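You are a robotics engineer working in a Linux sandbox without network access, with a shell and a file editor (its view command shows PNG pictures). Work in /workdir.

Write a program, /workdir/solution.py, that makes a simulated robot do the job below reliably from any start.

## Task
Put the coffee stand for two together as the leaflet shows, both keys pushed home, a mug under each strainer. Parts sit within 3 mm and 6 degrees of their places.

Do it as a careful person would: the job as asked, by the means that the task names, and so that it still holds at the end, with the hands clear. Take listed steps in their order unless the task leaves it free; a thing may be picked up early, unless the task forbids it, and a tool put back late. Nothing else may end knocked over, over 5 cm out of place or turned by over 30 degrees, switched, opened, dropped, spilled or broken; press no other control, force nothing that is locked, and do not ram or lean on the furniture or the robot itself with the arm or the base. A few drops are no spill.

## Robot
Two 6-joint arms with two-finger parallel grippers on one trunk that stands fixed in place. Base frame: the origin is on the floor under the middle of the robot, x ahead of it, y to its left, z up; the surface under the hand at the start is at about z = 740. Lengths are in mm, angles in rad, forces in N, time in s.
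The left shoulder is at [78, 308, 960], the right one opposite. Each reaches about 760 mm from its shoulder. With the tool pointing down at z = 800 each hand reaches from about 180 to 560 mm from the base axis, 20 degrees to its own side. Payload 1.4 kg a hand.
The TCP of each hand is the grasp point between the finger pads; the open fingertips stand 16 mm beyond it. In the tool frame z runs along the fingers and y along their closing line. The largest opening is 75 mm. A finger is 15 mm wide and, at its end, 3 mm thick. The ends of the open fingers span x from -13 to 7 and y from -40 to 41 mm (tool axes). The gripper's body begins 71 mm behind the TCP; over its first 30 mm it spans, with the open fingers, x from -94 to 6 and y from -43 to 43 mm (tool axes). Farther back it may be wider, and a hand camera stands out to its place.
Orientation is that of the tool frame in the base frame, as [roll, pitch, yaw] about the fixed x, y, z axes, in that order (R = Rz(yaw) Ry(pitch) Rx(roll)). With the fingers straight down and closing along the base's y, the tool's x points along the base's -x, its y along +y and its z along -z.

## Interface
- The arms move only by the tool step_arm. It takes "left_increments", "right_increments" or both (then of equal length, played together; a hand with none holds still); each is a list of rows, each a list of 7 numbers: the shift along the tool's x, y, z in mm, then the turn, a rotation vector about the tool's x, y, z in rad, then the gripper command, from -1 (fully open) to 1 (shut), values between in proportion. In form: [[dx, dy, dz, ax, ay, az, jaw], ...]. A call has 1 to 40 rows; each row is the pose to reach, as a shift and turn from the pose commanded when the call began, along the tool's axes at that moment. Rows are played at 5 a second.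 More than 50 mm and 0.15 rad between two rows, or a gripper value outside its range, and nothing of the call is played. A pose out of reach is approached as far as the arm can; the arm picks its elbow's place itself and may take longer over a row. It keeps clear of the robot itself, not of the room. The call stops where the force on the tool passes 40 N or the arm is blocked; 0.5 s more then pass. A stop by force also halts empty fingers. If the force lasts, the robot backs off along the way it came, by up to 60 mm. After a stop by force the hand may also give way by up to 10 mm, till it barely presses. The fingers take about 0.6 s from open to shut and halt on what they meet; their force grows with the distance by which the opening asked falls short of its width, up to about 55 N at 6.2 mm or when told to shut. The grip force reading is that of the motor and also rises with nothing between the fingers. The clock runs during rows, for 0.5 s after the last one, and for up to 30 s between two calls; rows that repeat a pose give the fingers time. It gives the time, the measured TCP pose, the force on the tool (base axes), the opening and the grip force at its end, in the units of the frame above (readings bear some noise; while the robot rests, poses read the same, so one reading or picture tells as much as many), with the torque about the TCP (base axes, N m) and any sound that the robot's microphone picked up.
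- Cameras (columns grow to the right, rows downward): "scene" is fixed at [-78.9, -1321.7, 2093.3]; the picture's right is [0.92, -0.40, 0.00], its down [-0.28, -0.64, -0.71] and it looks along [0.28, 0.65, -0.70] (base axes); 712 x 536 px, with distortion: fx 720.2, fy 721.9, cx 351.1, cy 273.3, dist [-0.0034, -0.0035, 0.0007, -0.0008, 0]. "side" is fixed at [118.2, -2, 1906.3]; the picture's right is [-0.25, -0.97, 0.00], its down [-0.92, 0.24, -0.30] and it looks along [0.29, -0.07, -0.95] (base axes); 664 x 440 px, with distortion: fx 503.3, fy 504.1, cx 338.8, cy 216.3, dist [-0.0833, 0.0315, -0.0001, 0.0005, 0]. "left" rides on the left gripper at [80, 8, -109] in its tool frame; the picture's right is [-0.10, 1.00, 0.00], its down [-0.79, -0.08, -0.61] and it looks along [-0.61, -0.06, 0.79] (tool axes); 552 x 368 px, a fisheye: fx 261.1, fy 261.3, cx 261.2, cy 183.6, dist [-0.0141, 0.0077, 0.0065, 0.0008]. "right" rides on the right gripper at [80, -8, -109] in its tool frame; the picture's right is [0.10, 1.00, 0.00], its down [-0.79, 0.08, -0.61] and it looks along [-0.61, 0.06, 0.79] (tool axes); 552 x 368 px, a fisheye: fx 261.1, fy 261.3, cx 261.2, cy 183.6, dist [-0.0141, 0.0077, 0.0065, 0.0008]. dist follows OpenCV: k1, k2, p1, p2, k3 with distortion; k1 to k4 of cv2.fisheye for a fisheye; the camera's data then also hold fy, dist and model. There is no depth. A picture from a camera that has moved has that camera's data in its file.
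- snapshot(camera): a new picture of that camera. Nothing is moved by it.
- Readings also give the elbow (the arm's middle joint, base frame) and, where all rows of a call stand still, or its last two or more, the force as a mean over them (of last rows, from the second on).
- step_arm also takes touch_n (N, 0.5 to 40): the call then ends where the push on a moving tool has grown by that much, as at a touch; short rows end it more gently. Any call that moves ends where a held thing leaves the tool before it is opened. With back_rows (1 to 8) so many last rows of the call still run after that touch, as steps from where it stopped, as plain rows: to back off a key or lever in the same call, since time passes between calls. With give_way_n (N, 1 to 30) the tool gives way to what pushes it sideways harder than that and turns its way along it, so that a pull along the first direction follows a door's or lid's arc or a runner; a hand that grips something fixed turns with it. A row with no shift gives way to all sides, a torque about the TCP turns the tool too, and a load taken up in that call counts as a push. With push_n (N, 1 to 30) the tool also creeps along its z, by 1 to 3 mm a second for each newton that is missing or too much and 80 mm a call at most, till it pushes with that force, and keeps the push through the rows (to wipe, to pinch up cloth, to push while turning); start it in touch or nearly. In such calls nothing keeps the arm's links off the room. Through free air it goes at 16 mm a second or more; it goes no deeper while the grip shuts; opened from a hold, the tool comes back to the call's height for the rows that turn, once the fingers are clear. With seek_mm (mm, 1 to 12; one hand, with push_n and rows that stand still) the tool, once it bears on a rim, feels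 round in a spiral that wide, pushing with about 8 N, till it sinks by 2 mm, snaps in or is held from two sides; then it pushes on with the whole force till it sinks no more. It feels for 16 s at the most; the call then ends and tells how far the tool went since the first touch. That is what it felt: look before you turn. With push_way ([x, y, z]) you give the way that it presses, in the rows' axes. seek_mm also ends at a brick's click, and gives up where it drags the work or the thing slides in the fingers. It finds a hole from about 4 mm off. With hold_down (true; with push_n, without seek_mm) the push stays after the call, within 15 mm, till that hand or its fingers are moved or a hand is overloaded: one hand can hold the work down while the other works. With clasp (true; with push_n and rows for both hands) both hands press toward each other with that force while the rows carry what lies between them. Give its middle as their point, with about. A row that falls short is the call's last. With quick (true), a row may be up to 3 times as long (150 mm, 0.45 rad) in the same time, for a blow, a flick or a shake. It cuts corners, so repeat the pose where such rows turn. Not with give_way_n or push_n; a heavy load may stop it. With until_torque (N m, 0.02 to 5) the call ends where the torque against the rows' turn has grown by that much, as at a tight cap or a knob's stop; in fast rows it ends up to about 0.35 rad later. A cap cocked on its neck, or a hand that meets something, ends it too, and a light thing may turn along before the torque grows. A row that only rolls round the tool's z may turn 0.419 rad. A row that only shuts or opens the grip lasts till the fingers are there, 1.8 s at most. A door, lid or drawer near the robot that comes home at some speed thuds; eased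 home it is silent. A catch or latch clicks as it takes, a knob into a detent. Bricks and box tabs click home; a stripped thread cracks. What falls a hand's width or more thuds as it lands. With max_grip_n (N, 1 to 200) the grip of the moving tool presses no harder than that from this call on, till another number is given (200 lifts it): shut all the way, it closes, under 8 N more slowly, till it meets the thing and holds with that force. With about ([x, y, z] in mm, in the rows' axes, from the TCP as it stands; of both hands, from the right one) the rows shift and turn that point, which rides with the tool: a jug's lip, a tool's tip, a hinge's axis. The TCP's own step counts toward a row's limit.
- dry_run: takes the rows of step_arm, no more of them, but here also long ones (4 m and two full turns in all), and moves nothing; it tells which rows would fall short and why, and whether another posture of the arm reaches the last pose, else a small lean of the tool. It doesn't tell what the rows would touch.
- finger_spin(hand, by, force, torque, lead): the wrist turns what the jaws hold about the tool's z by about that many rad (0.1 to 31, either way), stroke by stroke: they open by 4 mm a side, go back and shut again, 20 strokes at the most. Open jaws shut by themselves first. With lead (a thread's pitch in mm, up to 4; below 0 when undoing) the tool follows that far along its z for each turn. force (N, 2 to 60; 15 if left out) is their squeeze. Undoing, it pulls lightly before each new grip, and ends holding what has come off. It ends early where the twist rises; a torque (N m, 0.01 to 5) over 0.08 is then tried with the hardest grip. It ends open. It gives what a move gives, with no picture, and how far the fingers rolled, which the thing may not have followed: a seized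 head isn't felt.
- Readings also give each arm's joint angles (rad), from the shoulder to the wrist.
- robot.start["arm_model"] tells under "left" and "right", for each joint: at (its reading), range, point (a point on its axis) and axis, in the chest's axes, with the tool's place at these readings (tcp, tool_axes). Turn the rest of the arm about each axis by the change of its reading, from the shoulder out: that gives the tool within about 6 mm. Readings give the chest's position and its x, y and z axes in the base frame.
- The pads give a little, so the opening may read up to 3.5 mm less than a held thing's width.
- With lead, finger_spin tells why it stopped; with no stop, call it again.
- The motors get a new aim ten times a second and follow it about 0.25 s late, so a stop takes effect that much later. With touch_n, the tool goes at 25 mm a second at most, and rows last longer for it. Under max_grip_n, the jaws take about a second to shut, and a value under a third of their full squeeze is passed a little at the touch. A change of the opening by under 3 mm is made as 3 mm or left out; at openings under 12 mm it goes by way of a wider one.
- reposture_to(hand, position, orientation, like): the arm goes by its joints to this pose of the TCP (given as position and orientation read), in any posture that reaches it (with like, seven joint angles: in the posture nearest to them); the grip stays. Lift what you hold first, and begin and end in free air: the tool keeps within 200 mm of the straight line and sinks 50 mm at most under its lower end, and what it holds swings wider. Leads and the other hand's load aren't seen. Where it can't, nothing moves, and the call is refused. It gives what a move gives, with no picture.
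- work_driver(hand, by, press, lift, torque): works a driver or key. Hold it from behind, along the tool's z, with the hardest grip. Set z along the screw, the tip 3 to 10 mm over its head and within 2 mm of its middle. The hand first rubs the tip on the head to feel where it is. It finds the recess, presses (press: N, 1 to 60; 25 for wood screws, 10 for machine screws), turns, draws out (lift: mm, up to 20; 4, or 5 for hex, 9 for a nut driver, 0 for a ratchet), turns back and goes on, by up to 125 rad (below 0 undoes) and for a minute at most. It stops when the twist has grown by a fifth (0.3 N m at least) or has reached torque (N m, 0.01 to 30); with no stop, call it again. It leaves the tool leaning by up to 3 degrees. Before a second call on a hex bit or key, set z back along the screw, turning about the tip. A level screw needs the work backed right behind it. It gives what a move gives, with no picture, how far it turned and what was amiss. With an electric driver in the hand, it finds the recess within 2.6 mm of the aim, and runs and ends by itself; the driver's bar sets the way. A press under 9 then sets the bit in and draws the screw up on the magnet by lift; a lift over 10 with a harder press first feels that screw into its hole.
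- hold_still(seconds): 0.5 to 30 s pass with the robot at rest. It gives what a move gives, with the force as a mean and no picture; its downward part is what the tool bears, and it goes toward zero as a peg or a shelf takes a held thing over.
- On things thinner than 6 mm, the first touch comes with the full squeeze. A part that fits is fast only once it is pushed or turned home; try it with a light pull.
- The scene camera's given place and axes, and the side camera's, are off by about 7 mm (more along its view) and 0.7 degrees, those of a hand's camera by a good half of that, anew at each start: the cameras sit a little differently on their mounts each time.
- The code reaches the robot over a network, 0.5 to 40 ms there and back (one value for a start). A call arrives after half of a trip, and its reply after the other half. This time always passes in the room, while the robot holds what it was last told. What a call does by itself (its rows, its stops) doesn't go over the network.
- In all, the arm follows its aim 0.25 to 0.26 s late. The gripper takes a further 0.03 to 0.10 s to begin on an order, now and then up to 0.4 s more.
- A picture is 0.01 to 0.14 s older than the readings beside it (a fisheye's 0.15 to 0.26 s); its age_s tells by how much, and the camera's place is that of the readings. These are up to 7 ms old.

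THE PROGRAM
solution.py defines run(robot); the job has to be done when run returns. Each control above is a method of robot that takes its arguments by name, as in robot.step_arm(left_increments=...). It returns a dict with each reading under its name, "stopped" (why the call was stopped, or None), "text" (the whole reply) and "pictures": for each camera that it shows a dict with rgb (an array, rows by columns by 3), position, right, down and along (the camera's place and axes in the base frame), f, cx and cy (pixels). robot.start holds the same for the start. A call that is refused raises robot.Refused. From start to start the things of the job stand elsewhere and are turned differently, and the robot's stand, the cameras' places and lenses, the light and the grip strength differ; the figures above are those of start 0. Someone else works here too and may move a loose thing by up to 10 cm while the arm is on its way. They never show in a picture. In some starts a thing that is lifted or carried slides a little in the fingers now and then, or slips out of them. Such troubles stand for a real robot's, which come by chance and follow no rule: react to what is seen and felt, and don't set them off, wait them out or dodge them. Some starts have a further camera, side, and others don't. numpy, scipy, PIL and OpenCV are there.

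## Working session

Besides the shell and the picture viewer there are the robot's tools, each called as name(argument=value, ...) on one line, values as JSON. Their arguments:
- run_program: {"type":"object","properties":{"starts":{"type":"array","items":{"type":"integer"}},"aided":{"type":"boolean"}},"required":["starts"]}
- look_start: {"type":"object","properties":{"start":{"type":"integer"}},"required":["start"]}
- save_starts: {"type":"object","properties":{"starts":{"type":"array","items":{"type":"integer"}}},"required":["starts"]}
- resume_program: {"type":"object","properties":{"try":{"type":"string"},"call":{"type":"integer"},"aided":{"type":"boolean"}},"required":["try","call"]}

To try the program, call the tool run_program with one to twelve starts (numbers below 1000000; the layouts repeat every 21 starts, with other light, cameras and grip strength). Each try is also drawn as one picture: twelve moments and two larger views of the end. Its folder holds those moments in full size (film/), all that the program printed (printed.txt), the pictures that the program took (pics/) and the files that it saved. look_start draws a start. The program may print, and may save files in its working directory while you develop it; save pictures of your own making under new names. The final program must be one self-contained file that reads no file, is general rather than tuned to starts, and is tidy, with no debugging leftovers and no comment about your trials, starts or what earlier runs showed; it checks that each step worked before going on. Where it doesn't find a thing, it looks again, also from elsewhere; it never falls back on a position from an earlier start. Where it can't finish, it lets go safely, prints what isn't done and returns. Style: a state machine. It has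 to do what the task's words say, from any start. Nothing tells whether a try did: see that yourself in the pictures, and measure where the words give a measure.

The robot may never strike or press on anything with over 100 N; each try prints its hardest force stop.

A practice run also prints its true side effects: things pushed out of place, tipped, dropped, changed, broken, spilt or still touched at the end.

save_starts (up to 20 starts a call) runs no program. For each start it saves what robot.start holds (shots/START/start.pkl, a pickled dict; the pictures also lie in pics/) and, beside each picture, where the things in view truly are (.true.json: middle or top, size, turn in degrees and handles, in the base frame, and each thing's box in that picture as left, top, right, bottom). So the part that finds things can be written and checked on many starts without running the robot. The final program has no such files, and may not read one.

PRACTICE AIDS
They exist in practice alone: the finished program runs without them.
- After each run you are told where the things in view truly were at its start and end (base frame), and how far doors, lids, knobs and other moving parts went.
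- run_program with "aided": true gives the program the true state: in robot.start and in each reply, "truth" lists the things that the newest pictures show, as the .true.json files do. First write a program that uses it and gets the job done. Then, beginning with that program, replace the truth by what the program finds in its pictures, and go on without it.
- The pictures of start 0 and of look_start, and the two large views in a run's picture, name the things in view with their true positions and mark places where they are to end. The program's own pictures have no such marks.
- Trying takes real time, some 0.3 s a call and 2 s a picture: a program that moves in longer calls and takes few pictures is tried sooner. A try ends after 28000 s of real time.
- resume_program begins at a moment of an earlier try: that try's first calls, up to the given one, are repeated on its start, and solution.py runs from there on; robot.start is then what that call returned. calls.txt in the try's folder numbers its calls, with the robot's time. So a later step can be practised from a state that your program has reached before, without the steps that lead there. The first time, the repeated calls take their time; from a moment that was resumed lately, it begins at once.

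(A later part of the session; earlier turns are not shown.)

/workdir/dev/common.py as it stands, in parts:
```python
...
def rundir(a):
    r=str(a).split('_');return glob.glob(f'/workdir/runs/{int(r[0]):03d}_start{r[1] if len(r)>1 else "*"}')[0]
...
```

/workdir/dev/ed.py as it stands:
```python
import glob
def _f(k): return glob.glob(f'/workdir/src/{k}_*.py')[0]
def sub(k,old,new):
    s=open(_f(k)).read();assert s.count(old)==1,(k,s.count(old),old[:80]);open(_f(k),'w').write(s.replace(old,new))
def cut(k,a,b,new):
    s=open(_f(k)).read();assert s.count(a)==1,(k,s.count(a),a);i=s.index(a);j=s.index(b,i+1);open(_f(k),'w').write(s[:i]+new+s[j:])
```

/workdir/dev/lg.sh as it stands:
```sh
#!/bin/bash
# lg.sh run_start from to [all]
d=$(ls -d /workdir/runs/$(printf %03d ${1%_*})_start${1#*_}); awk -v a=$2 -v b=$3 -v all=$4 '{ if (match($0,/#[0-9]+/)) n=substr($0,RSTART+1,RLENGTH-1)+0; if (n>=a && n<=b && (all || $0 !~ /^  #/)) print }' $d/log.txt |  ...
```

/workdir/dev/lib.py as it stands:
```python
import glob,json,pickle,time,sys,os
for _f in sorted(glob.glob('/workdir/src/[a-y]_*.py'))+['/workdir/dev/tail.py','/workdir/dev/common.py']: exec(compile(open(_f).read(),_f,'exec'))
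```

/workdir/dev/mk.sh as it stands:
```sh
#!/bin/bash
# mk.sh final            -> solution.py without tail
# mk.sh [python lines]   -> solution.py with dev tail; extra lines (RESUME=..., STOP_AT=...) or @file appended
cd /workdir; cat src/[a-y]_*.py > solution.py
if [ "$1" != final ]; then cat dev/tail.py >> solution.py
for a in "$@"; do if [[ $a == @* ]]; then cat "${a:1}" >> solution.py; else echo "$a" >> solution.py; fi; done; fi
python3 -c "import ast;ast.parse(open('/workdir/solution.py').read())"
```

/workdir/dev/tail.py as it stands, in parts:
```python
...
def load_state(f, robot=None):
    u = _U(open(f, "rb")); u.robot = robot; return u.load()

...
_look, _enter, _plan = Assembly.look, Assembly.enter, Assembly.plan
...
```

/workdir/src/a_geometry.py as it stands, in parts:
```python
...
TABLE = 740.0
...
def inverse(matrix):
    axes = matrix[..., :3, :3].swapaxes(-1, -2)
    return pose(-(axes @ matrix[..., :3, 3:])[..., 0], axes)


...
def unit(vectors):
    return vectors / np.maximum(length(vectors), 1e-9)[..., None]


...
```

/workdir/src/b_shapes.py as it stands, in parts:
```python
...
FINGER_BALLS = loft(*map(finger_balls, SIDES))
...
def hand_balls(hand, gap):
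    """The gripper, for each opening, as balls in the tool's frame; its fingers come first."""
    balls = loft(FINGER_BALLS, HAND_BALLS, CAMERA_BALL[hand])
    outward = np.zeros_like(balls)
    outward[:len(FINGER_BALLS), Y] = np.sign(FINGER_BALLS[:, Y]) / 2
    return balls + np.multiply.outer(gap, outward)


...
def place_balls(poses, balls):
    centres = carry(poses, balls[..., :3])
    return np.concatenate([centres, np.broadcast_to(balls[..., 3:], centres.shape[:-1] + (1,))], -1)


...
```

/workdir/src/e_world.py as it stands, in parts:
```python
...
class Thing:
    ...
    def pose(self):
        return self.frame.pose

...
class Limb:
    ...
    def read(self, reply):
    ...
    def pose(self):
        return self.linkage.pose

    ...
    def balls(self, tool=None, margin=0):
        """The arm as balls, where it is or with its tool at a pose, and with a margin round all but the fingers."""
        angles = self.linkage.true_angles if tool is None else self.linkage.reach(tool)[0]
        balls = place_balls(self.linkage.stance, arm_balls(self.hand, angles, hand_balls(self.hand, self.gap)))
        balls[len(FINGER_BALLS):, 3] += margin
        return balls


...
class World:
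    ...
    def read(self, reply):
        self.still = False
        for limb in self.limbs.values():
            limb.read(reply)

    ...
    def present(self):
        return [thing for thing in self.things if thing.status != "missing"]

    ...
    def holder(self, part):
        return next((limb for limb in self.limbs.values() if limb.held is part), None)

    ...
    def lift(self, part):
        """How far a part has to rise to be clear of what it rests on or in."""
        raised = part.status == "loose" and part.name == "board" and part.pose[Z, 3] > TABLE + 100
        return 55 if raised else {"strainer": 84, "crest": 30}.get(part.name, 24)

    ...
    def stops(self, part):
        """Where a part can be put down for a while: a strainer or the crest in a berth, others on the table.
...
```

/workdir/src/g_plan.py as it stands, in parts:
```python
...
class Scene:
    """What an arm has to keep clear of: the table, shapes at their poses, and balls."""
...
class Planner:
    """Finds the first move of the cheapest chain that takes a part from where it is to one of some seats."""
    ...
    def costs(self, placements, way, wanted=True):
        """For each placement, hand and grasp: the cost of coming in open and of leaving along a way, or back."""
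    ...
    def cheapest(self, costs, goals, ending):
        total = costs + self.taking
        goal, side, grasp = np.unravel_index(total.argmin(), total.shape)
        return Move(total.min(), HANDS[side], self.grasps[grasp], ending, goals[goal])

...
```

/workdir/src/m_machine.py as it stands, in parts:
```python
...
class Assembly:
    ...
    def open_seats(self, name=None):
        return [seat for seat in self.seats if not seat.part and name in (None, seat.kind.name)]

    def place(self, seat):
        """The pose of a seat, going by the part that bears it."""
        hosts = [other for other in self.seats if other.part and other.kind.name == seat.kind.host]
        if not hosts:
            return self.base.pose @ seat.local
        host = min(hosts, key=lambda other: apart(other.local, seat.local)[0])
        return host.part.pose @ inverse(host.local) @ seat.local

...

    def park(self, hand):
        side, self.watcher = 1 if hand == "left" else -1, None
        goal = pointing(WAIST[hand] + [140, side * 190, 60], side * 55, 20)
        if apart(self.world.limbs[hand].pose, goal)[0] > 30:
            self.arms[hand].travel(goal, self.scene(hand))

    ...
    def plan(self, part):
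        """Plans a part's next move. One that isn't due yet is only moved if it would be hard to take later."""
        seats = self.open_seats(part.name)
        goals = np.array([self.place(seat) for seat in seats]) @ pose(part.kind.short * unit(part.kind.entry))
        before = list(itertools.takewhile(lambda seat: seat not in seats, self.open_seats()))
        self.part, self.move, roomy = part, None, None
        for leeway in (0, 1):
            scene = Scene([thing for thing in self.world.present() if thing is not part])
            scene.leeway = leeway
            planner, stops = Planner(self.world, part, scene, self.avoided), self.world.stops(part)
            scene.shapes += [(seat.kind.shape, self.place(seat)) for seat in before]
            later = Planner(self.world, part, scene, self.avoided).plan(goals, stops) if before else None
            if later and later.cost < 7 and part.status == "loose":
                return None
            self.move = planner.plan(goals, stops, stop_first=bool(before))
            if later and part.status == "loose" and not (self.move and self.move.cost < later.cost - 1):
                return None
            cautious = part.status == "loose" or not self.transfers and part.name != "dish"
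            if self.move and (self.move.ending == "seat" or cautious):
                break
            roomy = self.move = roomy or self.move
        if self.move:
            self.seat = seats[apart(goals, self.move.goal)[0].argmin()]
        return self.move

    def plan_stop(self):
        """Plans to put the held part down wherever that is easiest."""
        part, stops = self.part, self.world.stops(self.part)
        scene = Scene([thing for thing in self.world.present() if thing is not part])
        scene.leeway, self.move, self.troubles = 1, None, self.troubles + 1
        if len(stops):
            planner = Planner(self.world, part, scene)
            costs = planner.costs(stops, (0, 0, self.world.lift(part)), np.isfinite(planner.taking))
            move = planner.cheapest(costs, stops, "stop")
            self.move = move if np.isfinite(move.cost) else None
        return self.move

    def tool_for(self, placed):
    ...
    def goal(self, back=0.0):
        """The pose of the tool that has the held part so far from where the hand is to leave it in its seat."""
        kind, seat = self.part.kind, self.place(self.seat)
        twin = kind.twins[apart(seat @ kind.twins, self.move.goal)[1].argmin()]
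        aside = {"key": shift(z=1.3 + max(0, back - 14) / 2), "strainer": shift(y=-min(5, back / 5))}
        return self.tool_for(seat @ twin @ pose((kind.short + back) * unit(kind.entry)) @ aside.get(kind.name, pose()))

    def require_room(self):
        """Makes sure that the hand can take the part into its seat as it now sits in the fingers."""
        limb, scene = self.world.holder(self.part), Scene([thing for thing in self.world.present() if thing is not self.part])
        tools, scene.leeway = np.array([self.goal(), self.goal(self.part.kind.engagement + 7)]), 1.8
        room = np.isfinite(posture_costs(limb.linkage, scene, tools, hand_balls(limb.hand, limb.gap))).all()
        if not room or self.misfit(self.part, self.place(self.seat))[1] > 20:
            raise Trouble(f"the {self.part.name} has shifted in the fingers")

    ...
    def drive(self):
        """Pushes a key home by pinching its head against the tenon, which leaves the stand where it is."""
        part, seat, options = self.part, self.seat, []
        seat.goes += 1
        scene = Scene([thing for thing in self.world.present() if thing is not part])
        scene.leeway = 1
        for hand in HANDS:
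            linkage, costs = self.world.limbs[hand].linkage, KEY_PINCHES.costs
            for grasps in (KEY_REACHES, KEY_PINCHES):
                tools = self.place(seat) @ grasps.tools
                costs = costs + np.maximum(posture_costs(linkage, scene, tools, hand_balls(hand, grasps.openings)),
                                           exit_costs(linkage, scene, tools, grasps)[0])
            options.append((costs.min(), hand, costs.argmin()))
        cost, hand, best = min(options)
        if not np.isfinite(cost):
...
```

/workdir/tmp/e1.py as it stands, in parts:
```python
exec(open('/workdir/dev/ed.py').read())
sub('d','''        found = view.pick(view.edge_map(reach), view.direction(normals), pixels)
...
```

```bash
cd /workdir; W=230 dev/lg.sh 25_67 655 700 all | head -75; cat dev/t_whyck.py
```

```text
 #655 812.4 l n2 d[-0. 0.2 -17.7] p[439.7 109.4 816.2] F[-0.6 0.2 -1.4] g36.2 0.0 
 #656 813.2 l n1 d[0. 0. 0.] p[439.7 109.3 816.] F[0.2 0.1 -0.7] g36.2 0.2 
LOOK #657 left 1.7s bas:0.62/130 key:0.64/72 lea:0.74/47 pos:0.74/22 cre:0.48/37 | 
 key loose in base [-358. -25.5 0.2 -0.1 0.1 -82.] sd [0.72 0.49 0.57 0.49 0.49 1.18]
 TRUTH [-357. -24. 10.] yaw -83.0 tilt 0 est-truth [-1. -1.5 0.2]
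PLAN key 0.1s right w18 tcp[-9. 0. 19.3] z[-0.57 0. -0.82] > seat [437.7 -107.9 962.1] cost 3.1
STATE #657 t=813 real=1167 fetch key
 #658 817.3 l n15 d[201.8 402.1 -204.] p[204.4 496.1 1024.5] F[1.4 1.5 2.1] g36.2 0.0 
 #659 818.6 r n3 d[0. 0. 0.] p[208.2 -496.2 1022.] F[-0.1 1.1 -0.6] g35.8 0.1 {'max_grip_n': 200} 
 #660 822.5 r n15 d[-22.1 516.3 -17.] p[648.2 -224.7 1057.4] F[-2.8 -0.2 1.6] g35.8 0.0 
 #661 825.9 r n14 d[453.8 -39.8 -180.1] p[395.7 113.7 810.6] F[-1.9 -3.1 1.3] g35.8 0.0 
 #662 826.6 r n1 d[0. 0. 0.] p[395.6 113.9 810.8] F[-0.2 -0.4 0.3] g35.8 0.0 
LOOK #663 right 1.6s lea:0.68/165 key:0.67/79 bas:0.58/72 cre:0.47/58 key:0.71/21 pos:0.94/18 | 
 key loose in base [-358.3 -25.2 0.5 -0.1 0.1 -82.5] sd [0.71 0.39 0.49 0.48 0.48 0.86]
 TRUTH [-357. -24. 10.] yaw -83.0 tilt 0 est-truth [-1.3 -1.3 0.5]
 #664 827.9 r n1 d[2.3 -2.8 -1.2] p[390.3 107.5 806.1] F[-4.6 -7.4 1.1] g35.8 0.1 
 #665 828.6 r n1 d[-0.2 -0.3 10.6] p[395.1 109.9 800.5] F[-5.1 -8.4 1.5] g35.8 0.0 
 #666 829.4 r n1 d[-2.3 0.2 12.] p[404.4 110.6 791.5] F[-1.2 -1.2 1.9] g35.8 0.1 
 #667 830.1 r n1 d[-1.7 1.3 10.2] p[411.4 113.3 785.1] F[-1.3 -1.3 0.8] g35.8 0.0 
 #668 830.9 r n1 d[0. -0.3 6.5] p[415.5 114.1 780.3] F[-2. -3.8 0.6] g35.8 0.0 
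 #669 831.6 r n1 d[0.7 -0.5 6.9] p[419.5 113.9 773.7] F[-2.3 -3.3 -0.3] g35.8 0.1 
 #670 832.4 r n1 d[0.4 0.1 6.3] p[421.6 115.1 769.4] F[-1.6 -2.6 0.2] g35.8 0.0 
 #671 833.1 r n1 d[-0. -0.6 7.6] p[426.3 117.5 764.1] F[4.7 5.5 -2.6] g35.8 0.1 
 #672 834.1 r n2 d[0.6 -1.6 0.5] p[426.9 115.7 762.] F[4.3 7.7 -1.9] g35.8 0.2 
 #673 835.0 r n2 d[0. -0.2 -0.8] p[426.5 115.8 761.6] F[0.9 0.6 0.] g35.8 0.1 
 #674 836.0 r n2 d[-0.4 -0.3 -0.9] p[425.9 115.3 761.2] F[-5.4 -7.2 1.1] g35.8 0.1 
 #675 836.9 r n2 d[-0.9 0.1 -0.9] p[426.3 114.9 761.9] F[0.3 1.2 -0.4] g35.8 0.1 
 #676 837.9 r n2 d[-0.4 0.3 -0.6] p[425.3 114.1 761.9] F[0.1 2.2 -0.5] g35.8 0.2 
 #677 839.2 r n3 d[0. 0. 0.] p[425.9 113.5 761.9] F[0.3 0.2 0.4] g17.1 52.3 {'max_grip_n': 200} 
 #678 840.0 r n1 d[-4.5 0.3 -6.5] p[423.9 112.2 767.2] F[0.1 0.1 -1.1] g17.1 51.8 
 #679 840.7 r n1 d[-6.8 1.1 -7.2] p[425.8 112.6 777.5] F[-3.9 -6.2 -0.6] g17.1 52.0 
 #680 841.4 r n1 d[-4.8 0.9 -6.7] p[425.8 112.6 785.1] F[-1.1 -2.3 -1.4] g17.1 52.3 
STATE #680 t=841 real=1190 carry key
 #681 842.2 r n1 d[0. 0. 0.] p[425.9 112.5 785.] F[-0.2 -0.6 -1.3] g17.1 52.0 
LOOK #682 right 2.1s lea:0.72/162 key:0.69/79 bas:0.66/54 cre:0.37/40 key:0.79/33 | 
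 key held in base [-355.3 -26.2 25.2 -1.3 -1.8 -82.3] sd [2.45 0.61 1.07 0.92 1.3 0.79] off grasp [1.8 -0.1 2. 0.1 -1.5 0.3]
 TRUTH [-356. -25. 33.] yaw -83.0 tilt 0 est-truth [0.6 -0.8 2.2]
PLAN key 5.1s None
TROUBLE no way on with the key
STATE #682 t=842 real=1198 recover key
STATE #682 t=842 real=1198 carry key
LOOK #683 right 6.9s lea:0.73/162 key:0.71/80 bas:0.66/54 cre:0.38/40 key:0.73/33 | 
 key held in base [-355.2 -26.4 25.5 -1.1 -1.8 -82.3] sd [2.71 0.58 1.08 0.99 1.3 0.79] off grasp [1.5 -0.1 2.3 -0.1 -1.4 0.3]
 TRUTH [-356. -24. 33.] yaw -83.0 tilt 0 est-truth [0.7 -2. 2.5]
PLAN key 4.7s None
TROUBLE no way on with the key
STATE #683 t=842 real=1209 recover key
STATE #683 t=842 real=1209 carry key
LOOK #684 right 7.1s lea:0.73/162 key:0.72/82 bas:0.63/54 cre:0.42/40 key:0.74/34 | 
 key held in base [-355. -27.2 26. -1.6 -2.2 -82.1] sd [2.75 0.55 1.08 1.04 1.27 0.78] off grasp [0.9 -0.1 3. 0.1 -2. 0.4]
 TRUTH [-356. -24. 34.] yaw -83.0 tilt 0 est-truth [0.9 -2.8 2.]
PLAN key 5.6s None
TROUBLE no way on with the key
STATE #684 t=842 real=1222 recover key
STATE #684 t=842 real=1222 carry key
LOOK #685 right 7.3s lea:0.73/162 key:0.72/81 bas:0.65/54 cre:0.42/40 key:0.73/34 | 
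 key held in base [-354.9 -27.9 26.4 -1.7 -2.5 -81.9] sd [2.75 0.54 1.04 1.07 1.26 0.78] off grasp [0.4 -0.2 3.6 0.2 -2.3 0.7]
 TRUTH [-356. -24. 34.] yaw -83.0 tilt 0 est-truth [1. -3.4 2.3]
PLAN key 5.2s None
TROUBLE no way on with the key
STATE #685 t=842 real=1235 recover key
STATE #685 t=842 real=1235 carry key
LOOK #686 right 7.3s lea:0.73/163 key:0.72/82 bas:0.67/54 cre:0.42/40 key:0.73/33 | 
 key held in base [-354.9 -27.5 26.5 -1.5 -2.3 -81.9] sd [2.76 0.53 1.04 1.09 1.27 0.78] off grasp [0.6 -0.2 3.6 0.1 -2.1 0.8]
 TRUTH [-356. -24. 34.] yaw -83.0 tilt 0 est-truth [1. -3. 2.5]
PLAN key 5.7s None
TROUBLE no way on with the key
STATE #686 t=842 real=1248 recover key
STATE #686 t=842 real=1248 carry key
LOOK #687 right 7.0s lea:0.73/163 key:0.72/82 bas:0.69/55 cre:0.36/38 key:0.74/33 | 
 key held in base [-354.8 -27.4 26.6 -1.5 -2.6 -81.8] sd [2.76 0.52 1.03 1.1 1.26 0.78] off grasp [0.5 -0.2 3.6 0.1 -2.3 0.9]
 TRUTH [-356. -24. 34.] yaw -83.0 tilt 0 est-truth [1. -3. 2.6]
PLAN key 4.8s None
TROUBLE no way on with the key
STATE #687 t=842 real=1260 recover key
exec(open('/workdir/dev/lib.py').read())
np.set_printoptions(precision=2,suppress=True,linewidth=200)
r,n,name=sys.argv[1:4]
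f=[f for f in sorted(glob.glob(rundir(r)+'/ck/[0-9]*.pkl')) if int(os.path.basename(f)[:4])<=int(n)][-1];print(f)
m,st=load_state(f);w=m.world
for p in w.named(name):
    if p.status=='loose':
        print(' at',p.pose[:3,3].round(),'yaw',np.degrees(np.arctan2(p.pose[1,0],p.pose[0,0])).round(),'lift',w.lift(p));why(w,p,p.pose,(0,0,w.lift(p)),4)
        for lee in (0,1):
            sc=Scene([t for t in w.present() if t is not p]);sc.leeway=lee;pl=Planner(w,p,sc);print('  leeway',lee,'feasible',np.isfinite(pl.taking).sum(1),pl.taking.min())
```

```bash
cd /workdir; sed -n 1,94p src/g_plan.py; grep -n "def why" -A22 dev/lib.py dev/common.py | cut -d- -f3- | head -40
```

```text
# ------------------------------------------------------------------------------------------------- planning

FAR, ARM_MARGIN = 30.0, 20.0


class Scene:
    """What an arm has to keep clear of: the table, shapes at their poses, and balls."""

    def __init__(self, things, balls=()):
        self.shapes = [(thing.shape, thing.pose) for thing in things] + [(TRUNK, pose())]
        self.balls, self.floor, self.leeway = balls, TABLE, 0.0

    def clearance(self, balls):
        """The free room round each ball, as far as FAR."""
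        centres, radii = balls[..., :3].reshape(-1, 3), balls[..., 3].ravel()
        room = np.minimum(centres[:, Z] - self.floor, FAR + radii)
        for shape, placed in self.shapes:
            corners, near = carry(placed, shape.corners), np.arange(len(centres))
            middle, half = (corners.max(0) + corners.min(0)) / 2, np.ptp(corners, axis=0) / 2
            for axis in (Y, X, Z):
                near = near[np.abs(centres[near, axis] - middle[axis]) < half[axis] + room[near]]
            room[near] = np.minimum(room[near], shape.distance(carry(inverse(placed), centres[near])))
        if len(self.balls):
            room = np.minimum(room, (cdist(centres, self.balls[:, :3]) - self.balls[:, 3]).min(1))
        return (room - radii).reshape(balls.shape[:-1])


def posture_costs(linkage, scene, tools, in_hand):
    """How awkward poses of the tool are, by the room left to joints, fingers and arm; infinite where there is none."""
    angles, room = linkage.reach(tools)
    costs = np.full(len(tools), np.inf)
    good = np.flatnonzero(room > 0.05 - 0.035 * scene.leeway)
    for some in np.array_split(good, len(good) // 1000 + 1) if len(good) else ():
        balls = arm_balls(linkage.hand, angles[some], in_hand[some] if in_hand.ndim == 3 else in_hand)
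        clearance = scene.clearance(place_balls(linkage.stance, balls))
        fingers, rest = clearance[:, :len(FINGER_BALLS)].min(1), clearance[:, len(FINGER_BALLS):].min(1)
        cost = 0.1 / room[some].clip(0.03) + 2 / fingers.clip(1, 7) + 10 / rest.clip(1, 25)
        costs[some] = np.where((fingers > 1.5 - scene.leeway) & (rest > 6 - 4 * scene.leeway), cost, np.inf)
    return costs


def route(limb, scene, goal, margin, stride):
    """True joint angles, close together, from where the arm is to the goal, with the clearance at each; or None.

    The way keeps a margin, except near its ends, and prefers legs that are shorter than the stride.
    """
    linkage, in_hand = limb.linkage, limb.hand_and_load()

    def measure(angles):
        return scene.clearance(place_balls(linkage.stance, arm_balls(limb.hand, angles, in_hand))).min(-1)

    ends = np.array([linkage.true_angles, goal])
    tools, spare = forward(limb.hand, ends)[0], measure(ends)

    def wanted(angles):
        away = length(forward(limb.hand, angles)[0][:, None, :3, 3] - tools[:, :3, 3])
        return np.minimum((spare - 2 + 0.15 * away).min(1), margin)

    raised = flat(shift(*grid((0, -50, -110), (-50, 0, 50), (30, 70, 130, 200)))[:, None] @ tools)
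    raised, room = backward(limb.hand, raised)
    folded = np.repeat(ends, 18, 0)
    folded[:, 1:4] = np.tile(np.radians(np.transpose(grid((-20, 5, 30), (60, 100, 140), (20, 70)))), (2, 1))
    nodes = loft(ends, raised[room > 0.1], folded)
    pairs = nodes[RANDOM.integers(len(nodes), size=(2, 150))]
    mixed = pairs[0] + RANDOM.random((150, 6)) * (pairs[1] - pairs[0]) + RANDOM.normal(size=(150, 6)) * 0.25
    nodes = loft(nodes, mixed.clip(LOWEST + [0, 0.2, 0.5, 0.2, 0.3, 0.1], HIGHEST - [0, 0.2, 0.3, 0.2, 0.3, 0.1]))
    nodes = nodes[measure(nodes) > wanted(nodes)]
    travel = cdist(*[nodes * [450, 450, 350, 260, 220, 130]] * 2)
    weights, checked = travel * (1 + travel / stride) + 30, {}
    while len(checked) < 250:
        _, parents = dijkstra(weights, indices=1, return_predecessors=True)
        if parents[0] < 0:
            break
        legs, at = [], 0
        while at != 1:
            leg = at, parents[at]
            if leg not in checked:
                angles = np.linspace(*nodes[list(leg)], int(travel[leg] / 14) + 2)[1:]
                checked[leg] = angles, measure(angles)
                if (checked[leg][1] < wanted(angles)).any():
                    weights[leg] = weights[leg[::-1]] = np.inf
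                    break
            legs.append(checked[leg])
            at = parents[at]
        else:
            return tuple(map(np.concatenate, zip(*legs)))
    return None


@dataclass
class Move:
    """A hand takes a part by a grasp to a goal: its seat, a stop on the way, or the other hand's grasp."""
dev/common.py:47:def why(w,p,placed,way,top=4,things=None,G=None):
    G=G or p.kind.grasps;things=things or [t for t in w.present() if t is not p];sc=Scene(things);out=[]
    for hand in HANDS:
        L=w.limbs[hand].linkage;st=[(0,0),(1,0),(.4,0)]
        T=np.array([pose(s*np.array(way,float))@placed@G.tools@shift(z=-b) for s,b in st]);A,R=L.reach(T)
        ok=np.flatnonzero(R.min(0)>0.05)
        if not len(ok): print('   ',hand,'no IK, best room %.2f'%R.min(0).max(),R[:,R.min(0).argmax()]);continue
        Bs=np.array([place_balls(L.stance,arm_balls(hand,A[k,ok],hand_balls(hand,(G.widths if s else G.openings)[ok]))) for k,(s,b) in enumerate(st)])
        C=sc.clearance(Bs);C[...,:len(FINGER_BALLS)]-=1.5;C[...,len(FINGER_BALLS):]-=6
        for j in np.argsort(-C.min((0,2)))[:top]:
            k,b=np.unravel_index(C[:,j].argmin(),C[:,j].shape);ball=Bs[k,j,b]
            d={t.name:t.shape.distance(carry(inverse(t.pose),ball[None,:3]))[0] for t in things};d['table']=ball[2]-TABLE;d['trunk']=TRUNK.distance(ball[None,:3])[0]
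            print('   ',hand,len(ok),'w%.0f'%G.widths[ok[j]],'tcp',G.tools[ok[j],:3,3].round(),'z',T[0,ok[j],:3,2].round(2),'J',np.degrees(A[0,ok[j]]).round(),'room %.2f'%R[:,ok[j]].min(),'clear %.1f'%C[k,j,b],st[k],ballname(b,C.shape[-1]),min(d,key=d.get))
def advance(w,B,upto):
    for name,seats in STEPS:
        if name==upto: return B@seats
        if name in os.environ.get('SKIP',''): continue
        for p,s in zip(w.named(name),B@seats): p.put('fitted',s,spread(.3,.1))
def calls(f):
    f=open(f,'rb')
    while True:
        try: yield pickle.load(f)
        except EOFError: return
```

```bash
cd /workdir; export OMP_NUM_THREADS=1; cat > dev/t_held.py <<'EOF'
# t_held.py run n : plans for the held part at growing leeway
exec(open('/workdir/dev/lib.py').read())
np.set_printoptions(precision=2,suppress=True,linewidth=200)
r,n=sys.argv[1:3]
f=[f for f in sorted(glob.glob(rundir(r)+'/ck/[0-9]*.pkl')) if int(os.path.basename(f)[:4])<=int(n)][-1];print(f)
m,st=load_state(f);w=m.world;p=m.part;l=w.holder(p)
b=place_balls(inverse(p.frame.local),hand_balls(l.hand,l.gap));print('lowest finger',(b[:len(FINGER_BALLS),2]-b[:len(FINGER_BALLS),3]).min(), 'exits',l.grasp.exits,'open',l.grasp.openings)
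seats=m.open_seats(p.name);goals=np.array([m.place(s) for s in seats])@pose(p.kind.short*unit(p.kind.entry))
for lee in (0,1,2,3,4):
    sc=Scene([t for t in w.present() if t is not p]);sc.leeway=lee;pl=Planner(w,p,sc);stops=w.stops(p)
    d=pl.costs(goals,goals[:,:3,:3]@p.kind.entry,np.isfinite(pl.taking));s=pl.costs(stops,(0,0,w.lift(p)),np.isfinite(pl.taking))
    print(lee,'seat',d.min((1,2)),'stops',len(stops),np.isfinite(s.min((1,2))).sum())
EOF
python3 dev/t_held.py 25_67 682; python3 dev/t_held.py 25_67 686; W=200 dev/lg.sh 25_67 690 720 all | tail -22
```

```text
/workdir/runs/025_start67/ck/0682_recover.pkl
lowest finger 0.1347924947093042 exits [ True  True  True  True  True  True  True  True] open 36.0
0 seat [inf inf] stops 260 0
1 seat [inf inf] stops 260 0
2 seat [2.87 3.02] stops 260 100
3 seat [2.87 3.02] stops 260 102
4 seat [2.87 3.02] stops 260 102
/workdir/runs/025_start67/ck/0686_recover.pkl
lowest finger -0.5160105384962761 exits [ True  True  True  True  True  True  True  True] open 36.0
0 seat [inf inf] stops 260 0
1 seat [inf inf] stops 260 0
2 seat [2.87  inf] stops 260 0
3 seat [2.87 3.01] stops 260 102
4 seat [2.87 3.01] stops 260 102
 #693 888.6 r n1 d[2. -1.1 3.] p[427.6 112.9 779.5] F[-0.1 0.4 0.7] g17.0 51.4 
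 #694 889.4 r n1 d[2.8 -0.4 2.4] p[425.2 113.9 775.2] F[-3.1 -3.7 -0.9] g17.0 51.5 
 #695 890.2 r n1 d[1.9 -0.9 3.] p[425.9 110.8 769.6] F[1.2 2.9 -1.5] g17.0 51.8 
 #696 891.0 r n1 d[2. 0.7 2.9] p[425.6 111.6 766.9] F[0.5 1.1 -0.1] g17.0 51.7 
 #697 891.8 r n1 d[1.9 0.3 2.9] p[426.5 112.8 764.5] F[3.1 4.8 -0.9] g17.0 52.3 
 #698 892.5 r n1 d[2.4 -0.3 2.7] p[426.7 112.2 761.3] F[-4.1 -5. 3.3] g17.0 52.3 
 #699 893.3 r n1 d[2.5 0. 2.7] p[427.1 113.1 761.3] F[-2.6 -3.5 1.6] g17.0 52.3 
 #700 894.0 r n1 d[2.7 -0.4 2.5] p[426.2 114. 761.1] F[-1.6 -1.7 3.6] g17.0 52.3 
 #701 894.8 r n1 d[2.3 -0.9 2.7] p[427.4 114.6 761.1] F[-0.3 -1.5 3.6] g17.0 52.1 
 #702 895.5 r n1 d[2.9 -1.2 2.4] p[428.3 114.8 761.] F[-1.8 -2.3 5.2] g17.0 52.3 
 #703 896.5 r n2 d[-7.8 2.4 -7.7] p[428. 114.5 761.7] F[-0.4 -0.5 0.9] g17.0 51.5 
 #704 899.4 r n12 d[0. 0. 0.] p[428.3 112.9 760.9] F[-0.1 0.6 2.3] g24.0 0.0 
 #705 900.8 r n3 d[0. 0. 0.] p[427.9 109.3 761.2] F[-1.5 -1.9 2.5] g35.8 0.0 {'max_grip_n': 200} 
 #706 901.5 r n1 d[0. 0.3 -5.7] p[427.1 109.9 761.9] F[2.7 3.2 0.1] g35.8 0.1 
 #707 902.3 r n1 d[-0.2 0.2 -9.] p[419. 108. 762.9] F[4.3 8.1 -3.1] g36.0 0.1 
 #708 903.0 r n1 d[-4.4 1.3 -9.1] p[416.2 109.6 773.3] F[-2.3 -4.8 1.3] g36.0 0.1 
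 #709 903.8 r n1 d[-1.7 0.1 -6.2] p[414.3 110. 779.4] F[1.2 2.4 -0.9] g36.0 0.1 
 #710 904.7 r n2 d[-0.1 1.4 -17.2] p[405.1 110.8 794.7] F[0. 0.9 -0.3] g36.0 0.1 
 #711 905.7 r n2 d[0.5 0.2 -17.1] p[394.1 108.7 807.8] F[1.9 4.2 0.2] g36.0 0.0 
 #712 908.8 r n12 d[-205.9 -277.2 -162.3] p[495.1 -177.8 1040.3] F[6.8 2.9 4.7] g36.0 0.1 
 #713 911.5 r n11 d[189.2 -343.9 -170.2] p[209.6 -497.8 1023.3] F[2.1 -0.4 1.6] g36.0 0.1 
END real=1319
```

```bash
cd /workdir; export OMP_NUM_THREADS=1; python3 - <<'EOF'
exec(open('/workdir/dev/ed.py').read())
sub('g','''    """What an arm has to keep clear of: the table, shapes at their poses, and balls."""
''','''    """What an arm has to keep clear of: the table, shapes at their poses, and balls.

    A leeway from 0 to about 1 narrows the margins that are asked for, and the fingers may rub by so many mm more.
    """
''')
sub('g','''self.balls, self.floor, self.leeway = balls, TABLE, 0.0''','''self.balls, self.floor, self.leeway, self.rubbing = balls, TABLE, 0.0, 0.0''')
sub('g','''        costs[some] = np.where((fingers > 1.5 - scene.leeway) & (rest > 6 - 4 * scene.leeway), cost, np.inf)''',
'''        clear = (fingers > 1.5 - scene.leeway - scene.rubbing) & (rest > 6 - 4 * scene.leeway)
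        costs[some] = np.where(clear, cost, np.inf)''')
sub('m','''        for leeway in (0, 1):
            scene = Scene([thing for thing in self.world.present() if thing is not part])
            scene.leeway = leeway
''','''        for leeway, rubbing in ((0, 0), (1, 0), (1, 0.7)):
            if rubbing and (self.move or part.status == "loose"):
                break
            scene = self.surroundings(leeway, rubbing)
''')
sub('m','''        part, stops = self.part, self.world.stops(self.part)
        scene = Scene([thing for thing in self.world.present() if thing is not part])
        scene.leeway, self.move, self.troubles = 1, None, self.troubles + 1
        if len(stops):
            planner = Planner(self.world, part, scene)
            costs = planner.costs(stops, (0, 0, self.world.lift(part)), np.isfinite(planner.taking))
            move = planner.cheapest(costs, stops, "stop")
            self.move = move if np.isfinite(move.cost) else None
        return self.move
''','''        part, limb, stops = self.part, self.world.holder(self.part), self.world.stops(self.part)
        self.avoided.append((limb.hand, limb.grasp.tools))
        self.move, self.troubles = None, self.troubles + 1
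        for rubbing in (0, 2.5, 6) if len(stops) else ():
            planner = Planner(self.world, part, self.surroundings(1, rubbing))
            costs = planner.costs(stops, (0, 0, self.world.lift(part)), np.isfinite(planner.taking))
            if np.isfinite(costs).any():
                self.move = planner.cheapest(costs, stops, "stop")
                break
        return self.move
''')
sub('m','''    def park(self, hand):''','''    def surroundings(self, leeway, rubbing=0):
        """The things round the part that is being worked on."""
        scene = Scene([thing for thing in self.world.present() if thing is not self.part])
        scene.leeway, scene.rubbing = leeway, rubbing
        return scene

    def park(self, hand):''')
sub('m','''        limb, scene = self.world.holder(self.part), Scene([thing for thing in self.world.present() if thing is not self.part])
        tools, scene.leeway = np.array([self.goal(), self.goal(self.part.kind.engagement + 7)]), 1.8
''','''        limb, scene = self.world.holder(self.part), self.surroundings(1.8)
        tools = np.array([self.goal(), self.goal(self.part.kind.engagement + 7)])
''')
sub('m','''        part, seat, options = self.part, self.seat, []
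        seat.goes += 1
        scene = Scene([thing for thing in self.world.present() if thing is not part])
        scene.leeway = 1
''','''        part, seat, scene, options = self.part, self.seat, self.surroundings(1), []
        seat.goes += 1
''')
EOF
dev/mk.sh "limit(6000,16)"; cat > dev/t_replan.py <<'EOF'
exec(open('/workdir/dev/lib.py').read())
r=sys.argv[1]
for n in sys.argv[2:]:
    f=[f for f in sorted(glob.glob(rundir(r)+'/ck/[0-9]*.pkl')) if int(os.path.basename(f)[:4])<=int(n)][-1]
    m,st=load_state(f);mv=_plan(m,m.part);print(n,'plan',mv and (mv.ending,mv.cost));mv=m.plan_stop();print('  stop',mv and (mv.ending,mv.cost))
EOF
python3 dev/t_replan.py 25_67 682 686; grep -n "TROUBLE" -B12 runs/024_start60/log.txt | grep -v "^[0-9]*-  #" | cut -c1-220 | tail -12;  grep -n "TROUBLE" -B12 runs/024_start63/log.txt | grep -v "^[0-9]*-  #" | cut -c1-220 | tail -12; grep -A1 "mug fitted" runs/025_start72/log.txt | tail -4 | cut -c1-200
```

```text
682 plan ('seat', np.float64(2.8743014335632324))
  stop ('stop', np.float64(2.7198379039764404))
686 plan None
  stop ('stop', np.float64(2.720797300338745))
190-     dish loose in base [   2.4 -233.7    0.4    0.1   -0.  -105.6] sd [0.54 0.67 0.56 0.2  0.22 3.12]
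191-     TRUTH [   2. -233.    8.] yaw -155.0 tilt 0 est-truth [ 0.3 -0.7  0.4] base [495.0, 0.0] -90.0
192:TROUBLE the dish isn't where it was
--
1619-STATE #1117 t=1319 real=1747 bring crest
1623-LOOK #1121 left 2.1s boa:0.67/430 lea:0.50/79 cre:0.66/81 pos:0.66/42 str:0.51/16 | crest~10
1624-     crest held in base [   8.8   40.8  235.2   15.9   -1.1 -179.2] sd [2.17 0.53 0.48 0.69 0.91 0.55] off grasp [-0.3  0.1 -2.2 -0.1 10.3 -0.1]
1625-     TRUTH [ -1.  41. 266.] yaw 0.0 tilt 1 est-truth [4.2 0.2 0.7] base [495.0, 0.0] -90.0
1628-LOOK #1124 right 3.1s boa:0.76/462 bas:0.78/102 cre:0.54/91 lea:0.75/95 mug:0.79/62 str:0.82/65 pos:0.74/39 dis:0.86/28 | crest~6
1629-     crest held in base [  2.5  41.3 235.1 -12.7   0.4 179.5] sd [0.51 0.46 0.39 0.61 0.66 0.48] off grasp [-1.2  0.1  2.2  0.1  8.3 -0.5]
1630-     TRUTH [ -1.  41. 266.] yaw 0.0 tilt 1 est-truth [-1.1  0.4  0.8] base [495.0, 0.0] -90.0
1631:TROUBLE the crest has shifted in the fingers
1442-LOOK #1000 left 2.1s boa:0.76/425 cre:0.76/78 lea:0.33/59 pos:0.81/42 str:0.79/23 | crest~8
1443-     crest held in base [  6.9  41.4 234.1  -0.4  -9.4   0.2] sd [2.16 0.53 0.5  0.69 0.89 0.54] off grasp [ 0.7  0.4 -0.3 -0.2  9.8  0.1]
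1444-     TRUTH [ -2.  42. 266.] yaw 0.0 tilt 0 est-truth [ 3.6 -0.3 -0.3] base [495.0, -50.0] -90.0
1447-LOOK #1003 right 2.5s boa:0.80/454 pos:0.77/125 cre:0.57/87 lea:0.59/84 str:0.87/69 str:0.90/43 key:0.82/37 mug:0.79/31 bas:0.92/18 | crest~6
1448-     crest held in base [  0.6  42.1 234.8   0.   -6.4   0.2] sd [0.44 0.47 0.34 0.68 0.59 0.51] off grasp [ 0.3  0.2  2.9 -0.   6.7 -0.2]
1449-     TRUTH [ -2.  42. 266.] yaw 0.0 tilt 0 est-truth [-1.   0.1  0.6] base [495.0, -50.0] -90.0
1450:TROUBLE the crest has shifted in the fingers
     TRUTH [-55. -10.  63.] yaw -90.0 tilt 0 est-truth [-1.2  0.2  0.7] base [445.0, 50.0] -90.0
--
     mug fitted in base [-56.    0.9  32.4   0.1  -0.1 -90.8] sd [0.47 0.5  0.37 0.47 0.42 0.67]
     TRUTH [-55. -10.  63.] yaw -90.0 tilt 0 est-truth [-1.2  0.3  0.6] base [445.0, 50.0] -90.0
```

```bash
cd /workdir; ls runs/025_start72 runs/025_start72/film; export OMP_NUM_THREADS=1; python3 dev/t_insp.py 25 2>&1 | tail -20 | cut -c1-220
```

```text
runs/025_start72:
calls.pkl
calls.txt
ck
film
film.png
log.txt
ov
pics
printed.txt
solution.py

runs/025_start72/film:
00_0s.png
01_49s.png
02_97s.png
03_157s.png
04_253s.png
05_354s.png
06_552s.png
07_723s.png
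08_896s.png
09_1110s.png
10_1296s.png
11_1585s.png
28  #552
29  #437
33  #413
34  #433 dish:est[-1.4 -1.5  0. ] true[1. 1.] misfit 2.2/1
50  #303 #750 #1142 strainer:est[-0.4  0.4  0.2] true[ 0. -2.] misfit 0.6/0 strainer:est[0.3 1.  0.1] true[-0. -1.] misfit 1.2/0
54  #448
67  #350
68  #328 #886 mug:est[ 2.4 -0.6  0. ] true[ 2.4 -0. ] misfit 2.7/3 #1376 mug:est[ 3.2  0.2 -0.1] true[ 2.4 -0. ] misfit 3.0/2 strainer:est[-1.4  0.1  0.1] true[-1. -2.] misfit 1.4/1
69  #391 #952 #1308 strainer:est[0.9 1.3 0.2] true[ 0.8 -0.6] misfit 0.9/0
70  #348 #844 #1230
71  #319 #763 #1163 strainer:est[-0.5 -0.   0.2] true[ 0. -2.] misfit 0.8/0 strainer:est[0.9 1.  0.1] true[ 1. -1.] misfit 1.0/0
72  #349 #841 #1316 dish:est[ 2.  -1.8 -0.1] true[ 1. -1.] misfit 2.6/1
dish [-0.04 -0.4 ] [0.76 0.71]
mug [0.04 0.2 ] [0.59 0.41]
post [0.02 0.22] [0.31 0.29]
board [-0.05 -0.13] [0.31 0.27]
key [-0.19  0.14] [0.63 0.41]
crest [-0.06 -0.36] [0.28 0.39]
strainer [-0.22  1.75] [0.41 0.38]
```

View /workdir/runs/025_start72/film.png

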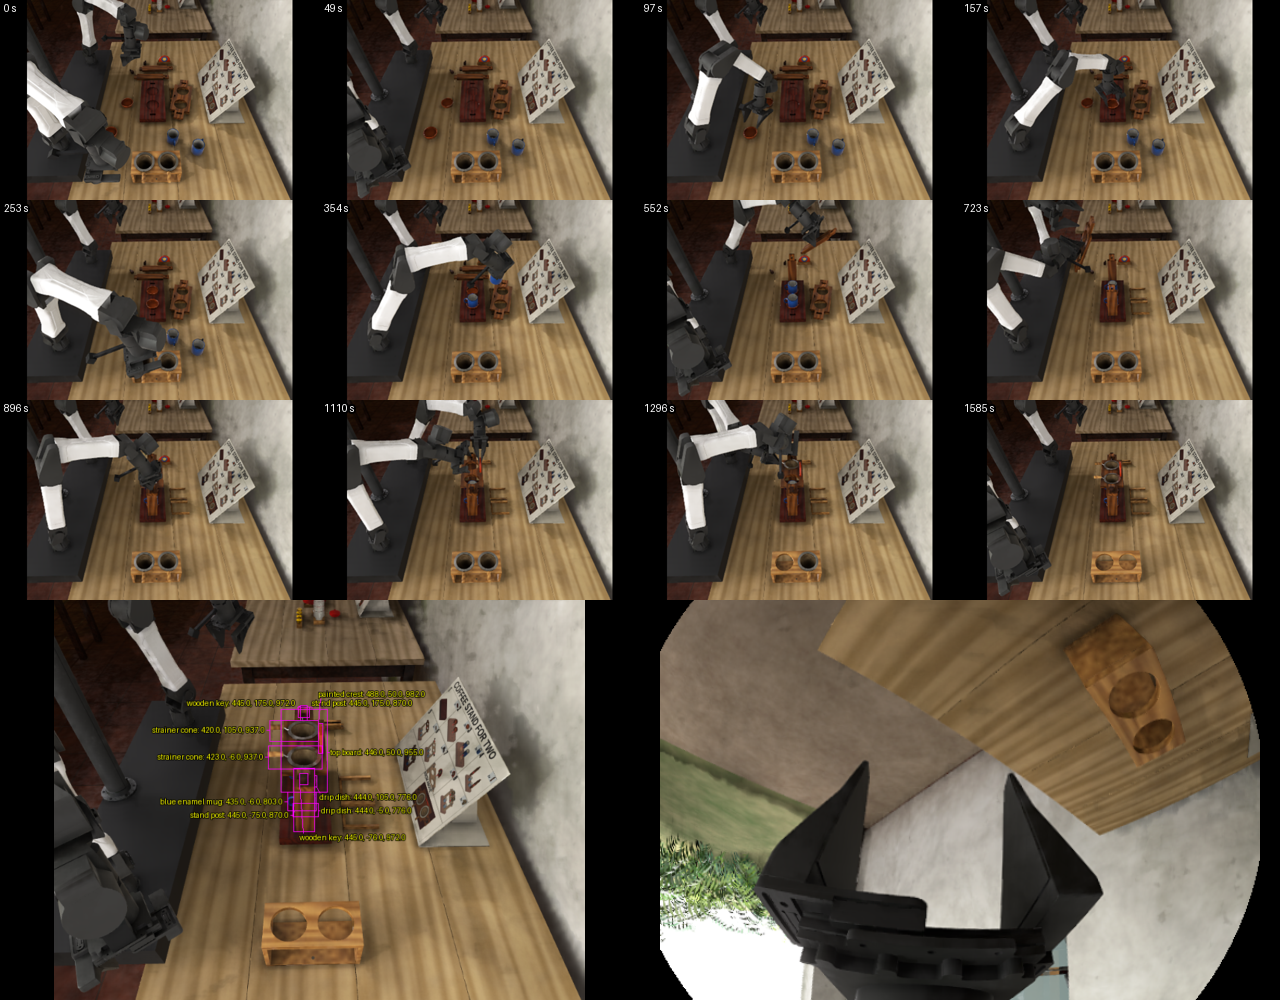

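```bash
cd /workdir; awk 'length>120{print FILENAME":"FNR": "length}' src/*.py | awk -F: '{c[$1]++} END{for(k in c) print k,c[k]}'; awk 'length>120{print FILENAME":"FNR":"$0}' src/*.py | cut -c5- ; python3 -m pyflakes --version 2>&1 | head -1; sed -n 1,40p src/a_geometry.py
```

```text
src/g_plan.py 1
src/e_world.py 4
src/b_shapes.py 1
src/m_machine.py 6
src/d_view.py 1
src/f_parts.py 5
src/h_arm.py 3
b_shapes.py:191:    "blue", [loft(circle(27.7, 0.5), circle(27.7, 60)), loft(*map(circle, (28.1, 28.4, 28, 27.1), (59.8, 60.6, 61.4, 62))),
d_view.py:69:        pixels = self.pixels(carry(inverse(self.frame.pose), np.c_[PLAN.reshape(-1, 2), np.full(PLAN.size // 2, height)]))
e_world.py:144:        for name, shape, placed, parts in (("rack", RACK, rack, strainers), ("holder", HOLDER, crest.pose @ shift(z=-4), [crest])):
e_world.py:316:        """Adds a view's votes on where the table's top is, the steeper ones counting more, and redraws the plan of it."""
e_world.py:346:        known = [other for other in self.present() if other is not thing and not (thing.dropped and other.shape is BASE)]
e_world.py:357:        decoys = [decoy for other in self.named(thing.name) for decoy in other.decoys if not self.close(view, shape, decoy)]
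f_parts.py:98:        """Random grasps of narrow places that meet them at a slant. A light part turns into line as the fingers shut."""
f_parts.py:128:                                + pinches(ALL_ROUND[::2] @ shift(26, 0, 31) @ turn(X, 90), 62, 75, 4, (0,), np.arange(230, 311, 10))),
f_parts.py:135:    Kind("board", BOARD, 0.18, rests=shift(z=[0, 12]), twins=SAME, lookalikes=BOTH_WAYS, entry=(0, 0, 55), engagement=39,
f_parts.py:147:         candidates=pinches(shift([0, -20, 20, -32, 32], 0, [54, 48, 48, 34, 34]), 8, 30, [0, 0.2, 0.2, 0.5, 0.5], (0, 7))
f_parts.py:150:    Kind("strainer", STRAINER, 0.03, rests=shift(z=[27]), twins=SAME, lookalikes=ANY_WAY, entry=(0, 0, 82), engagement=40,
g_plan.py:229:            givers, takers = np.flatnonzero(shortlist(so_far[side], count)), np.flatnonzero(shortlist(to_go[1 - side], 40))
h_arm.py:29:        aims = np.concatenate([between(*leg, np.arange(1, count + 1) / count) for *leg, count in zip(starts, aims, counts)])
h_arm.py:58:        self.send(between(self.aim, self.aim @ step, shares), self.gap + shares * (gap - self.gap), max_grip_n=LIGHT_GRIP)
h_arm.py:91:        aims = np.array([linkage.reading_at(angles) for angles in np.stack([np.interp(marks, effort, q) for q in path.T], 1)])
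m_machine.py:214:        """Takes the stand to lean along its length, as the play in its joints allows, by so many mm give or take as many."""
m_machine.py:221:                twists[seat.part.frame.slots] = tipping if seat.kind.name == "post" else adjoint(inverse(seat.local))[:, X]
m_machine.py:484:        tolerance = (6, 6) if kind.snug else (1.3 + 0.2 * self.goes + 0.6 * (kind.name == "dish"), 2.5 + 0.4 * self.goes)
m_machine.py:552:            self.doubted += [other for other in self.seats if other.part and other.kind.short and other not in self.doubted]
m_machine.py:556:        """Measures how the part sits, from more than one side unless its seat guides it, and has it redone if need be."""
m_machine.py:618:                self.doubted += [seat] * bool(distance > min(2.8, seat.kind.allowance + 0.2) or angle > 5 or seat.kind.short)
python3.13: No module named pyflakes
"""Puts the coffee stand for two together, in the order that its leaflet shows.

The parts are known by their shapes. Their outlines are fitted to the pictures, and a Kalman filter draws from
these fits where the parts are and how far the arms and cameras are off their readings. A planner picks the
grasps, with a set-down or a hand-over where one grasp can't take a part to its place. A state machine carries
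the plan out and checks every step. Lengths are in mm; poses are 4 x 4 matrices, often in stacks.
"""
import itertools
from dataclasses import dataclass, replace
from functools import cached_property, partial

import cv2
import numpy as np
from scipy.sparse.csgraph import dijkstra
from scipy.spatial import ConvexHull
from scipy.spatial.distance import cdist
from scipy.spatial.transform import Rotation

HANDS = ("left", "right")
OTHER = {"left": "right", "right": "left"}
TABLE = 740.0
X, Y, Z = 0, 1, 2
DOWN = np.array([0, 0, -1.0])
RANDOM = np.random.default_rng(0)


# ---------------------------------------------------------------------------------------------------- poses

def pose(place=(0, 0, 0), axes=np.eye(3)):
    place, axes = np.asarray(place, float), np.asarray(axes, float)
    matrix = np.zeros(np.broadcast_shapes(place.shape[:-1], axes.shape[:-2]) + (4, 4))
    matrix[..., :3, :3], matrix[..., :3, 3], matrix[..., 3, 3] = axes, place, 1
    return matrix


def rotation(axis, angle):
    i, j = (axis + 1) % 3, (axis + 2) % 3
    matrix = np.zeros(np.shape(angle) + (3, 3))
    matrix[..., axis, axis] = 1
    matrix[..., i, i] = matrix[..., j, j] = np.cos(angle)
```

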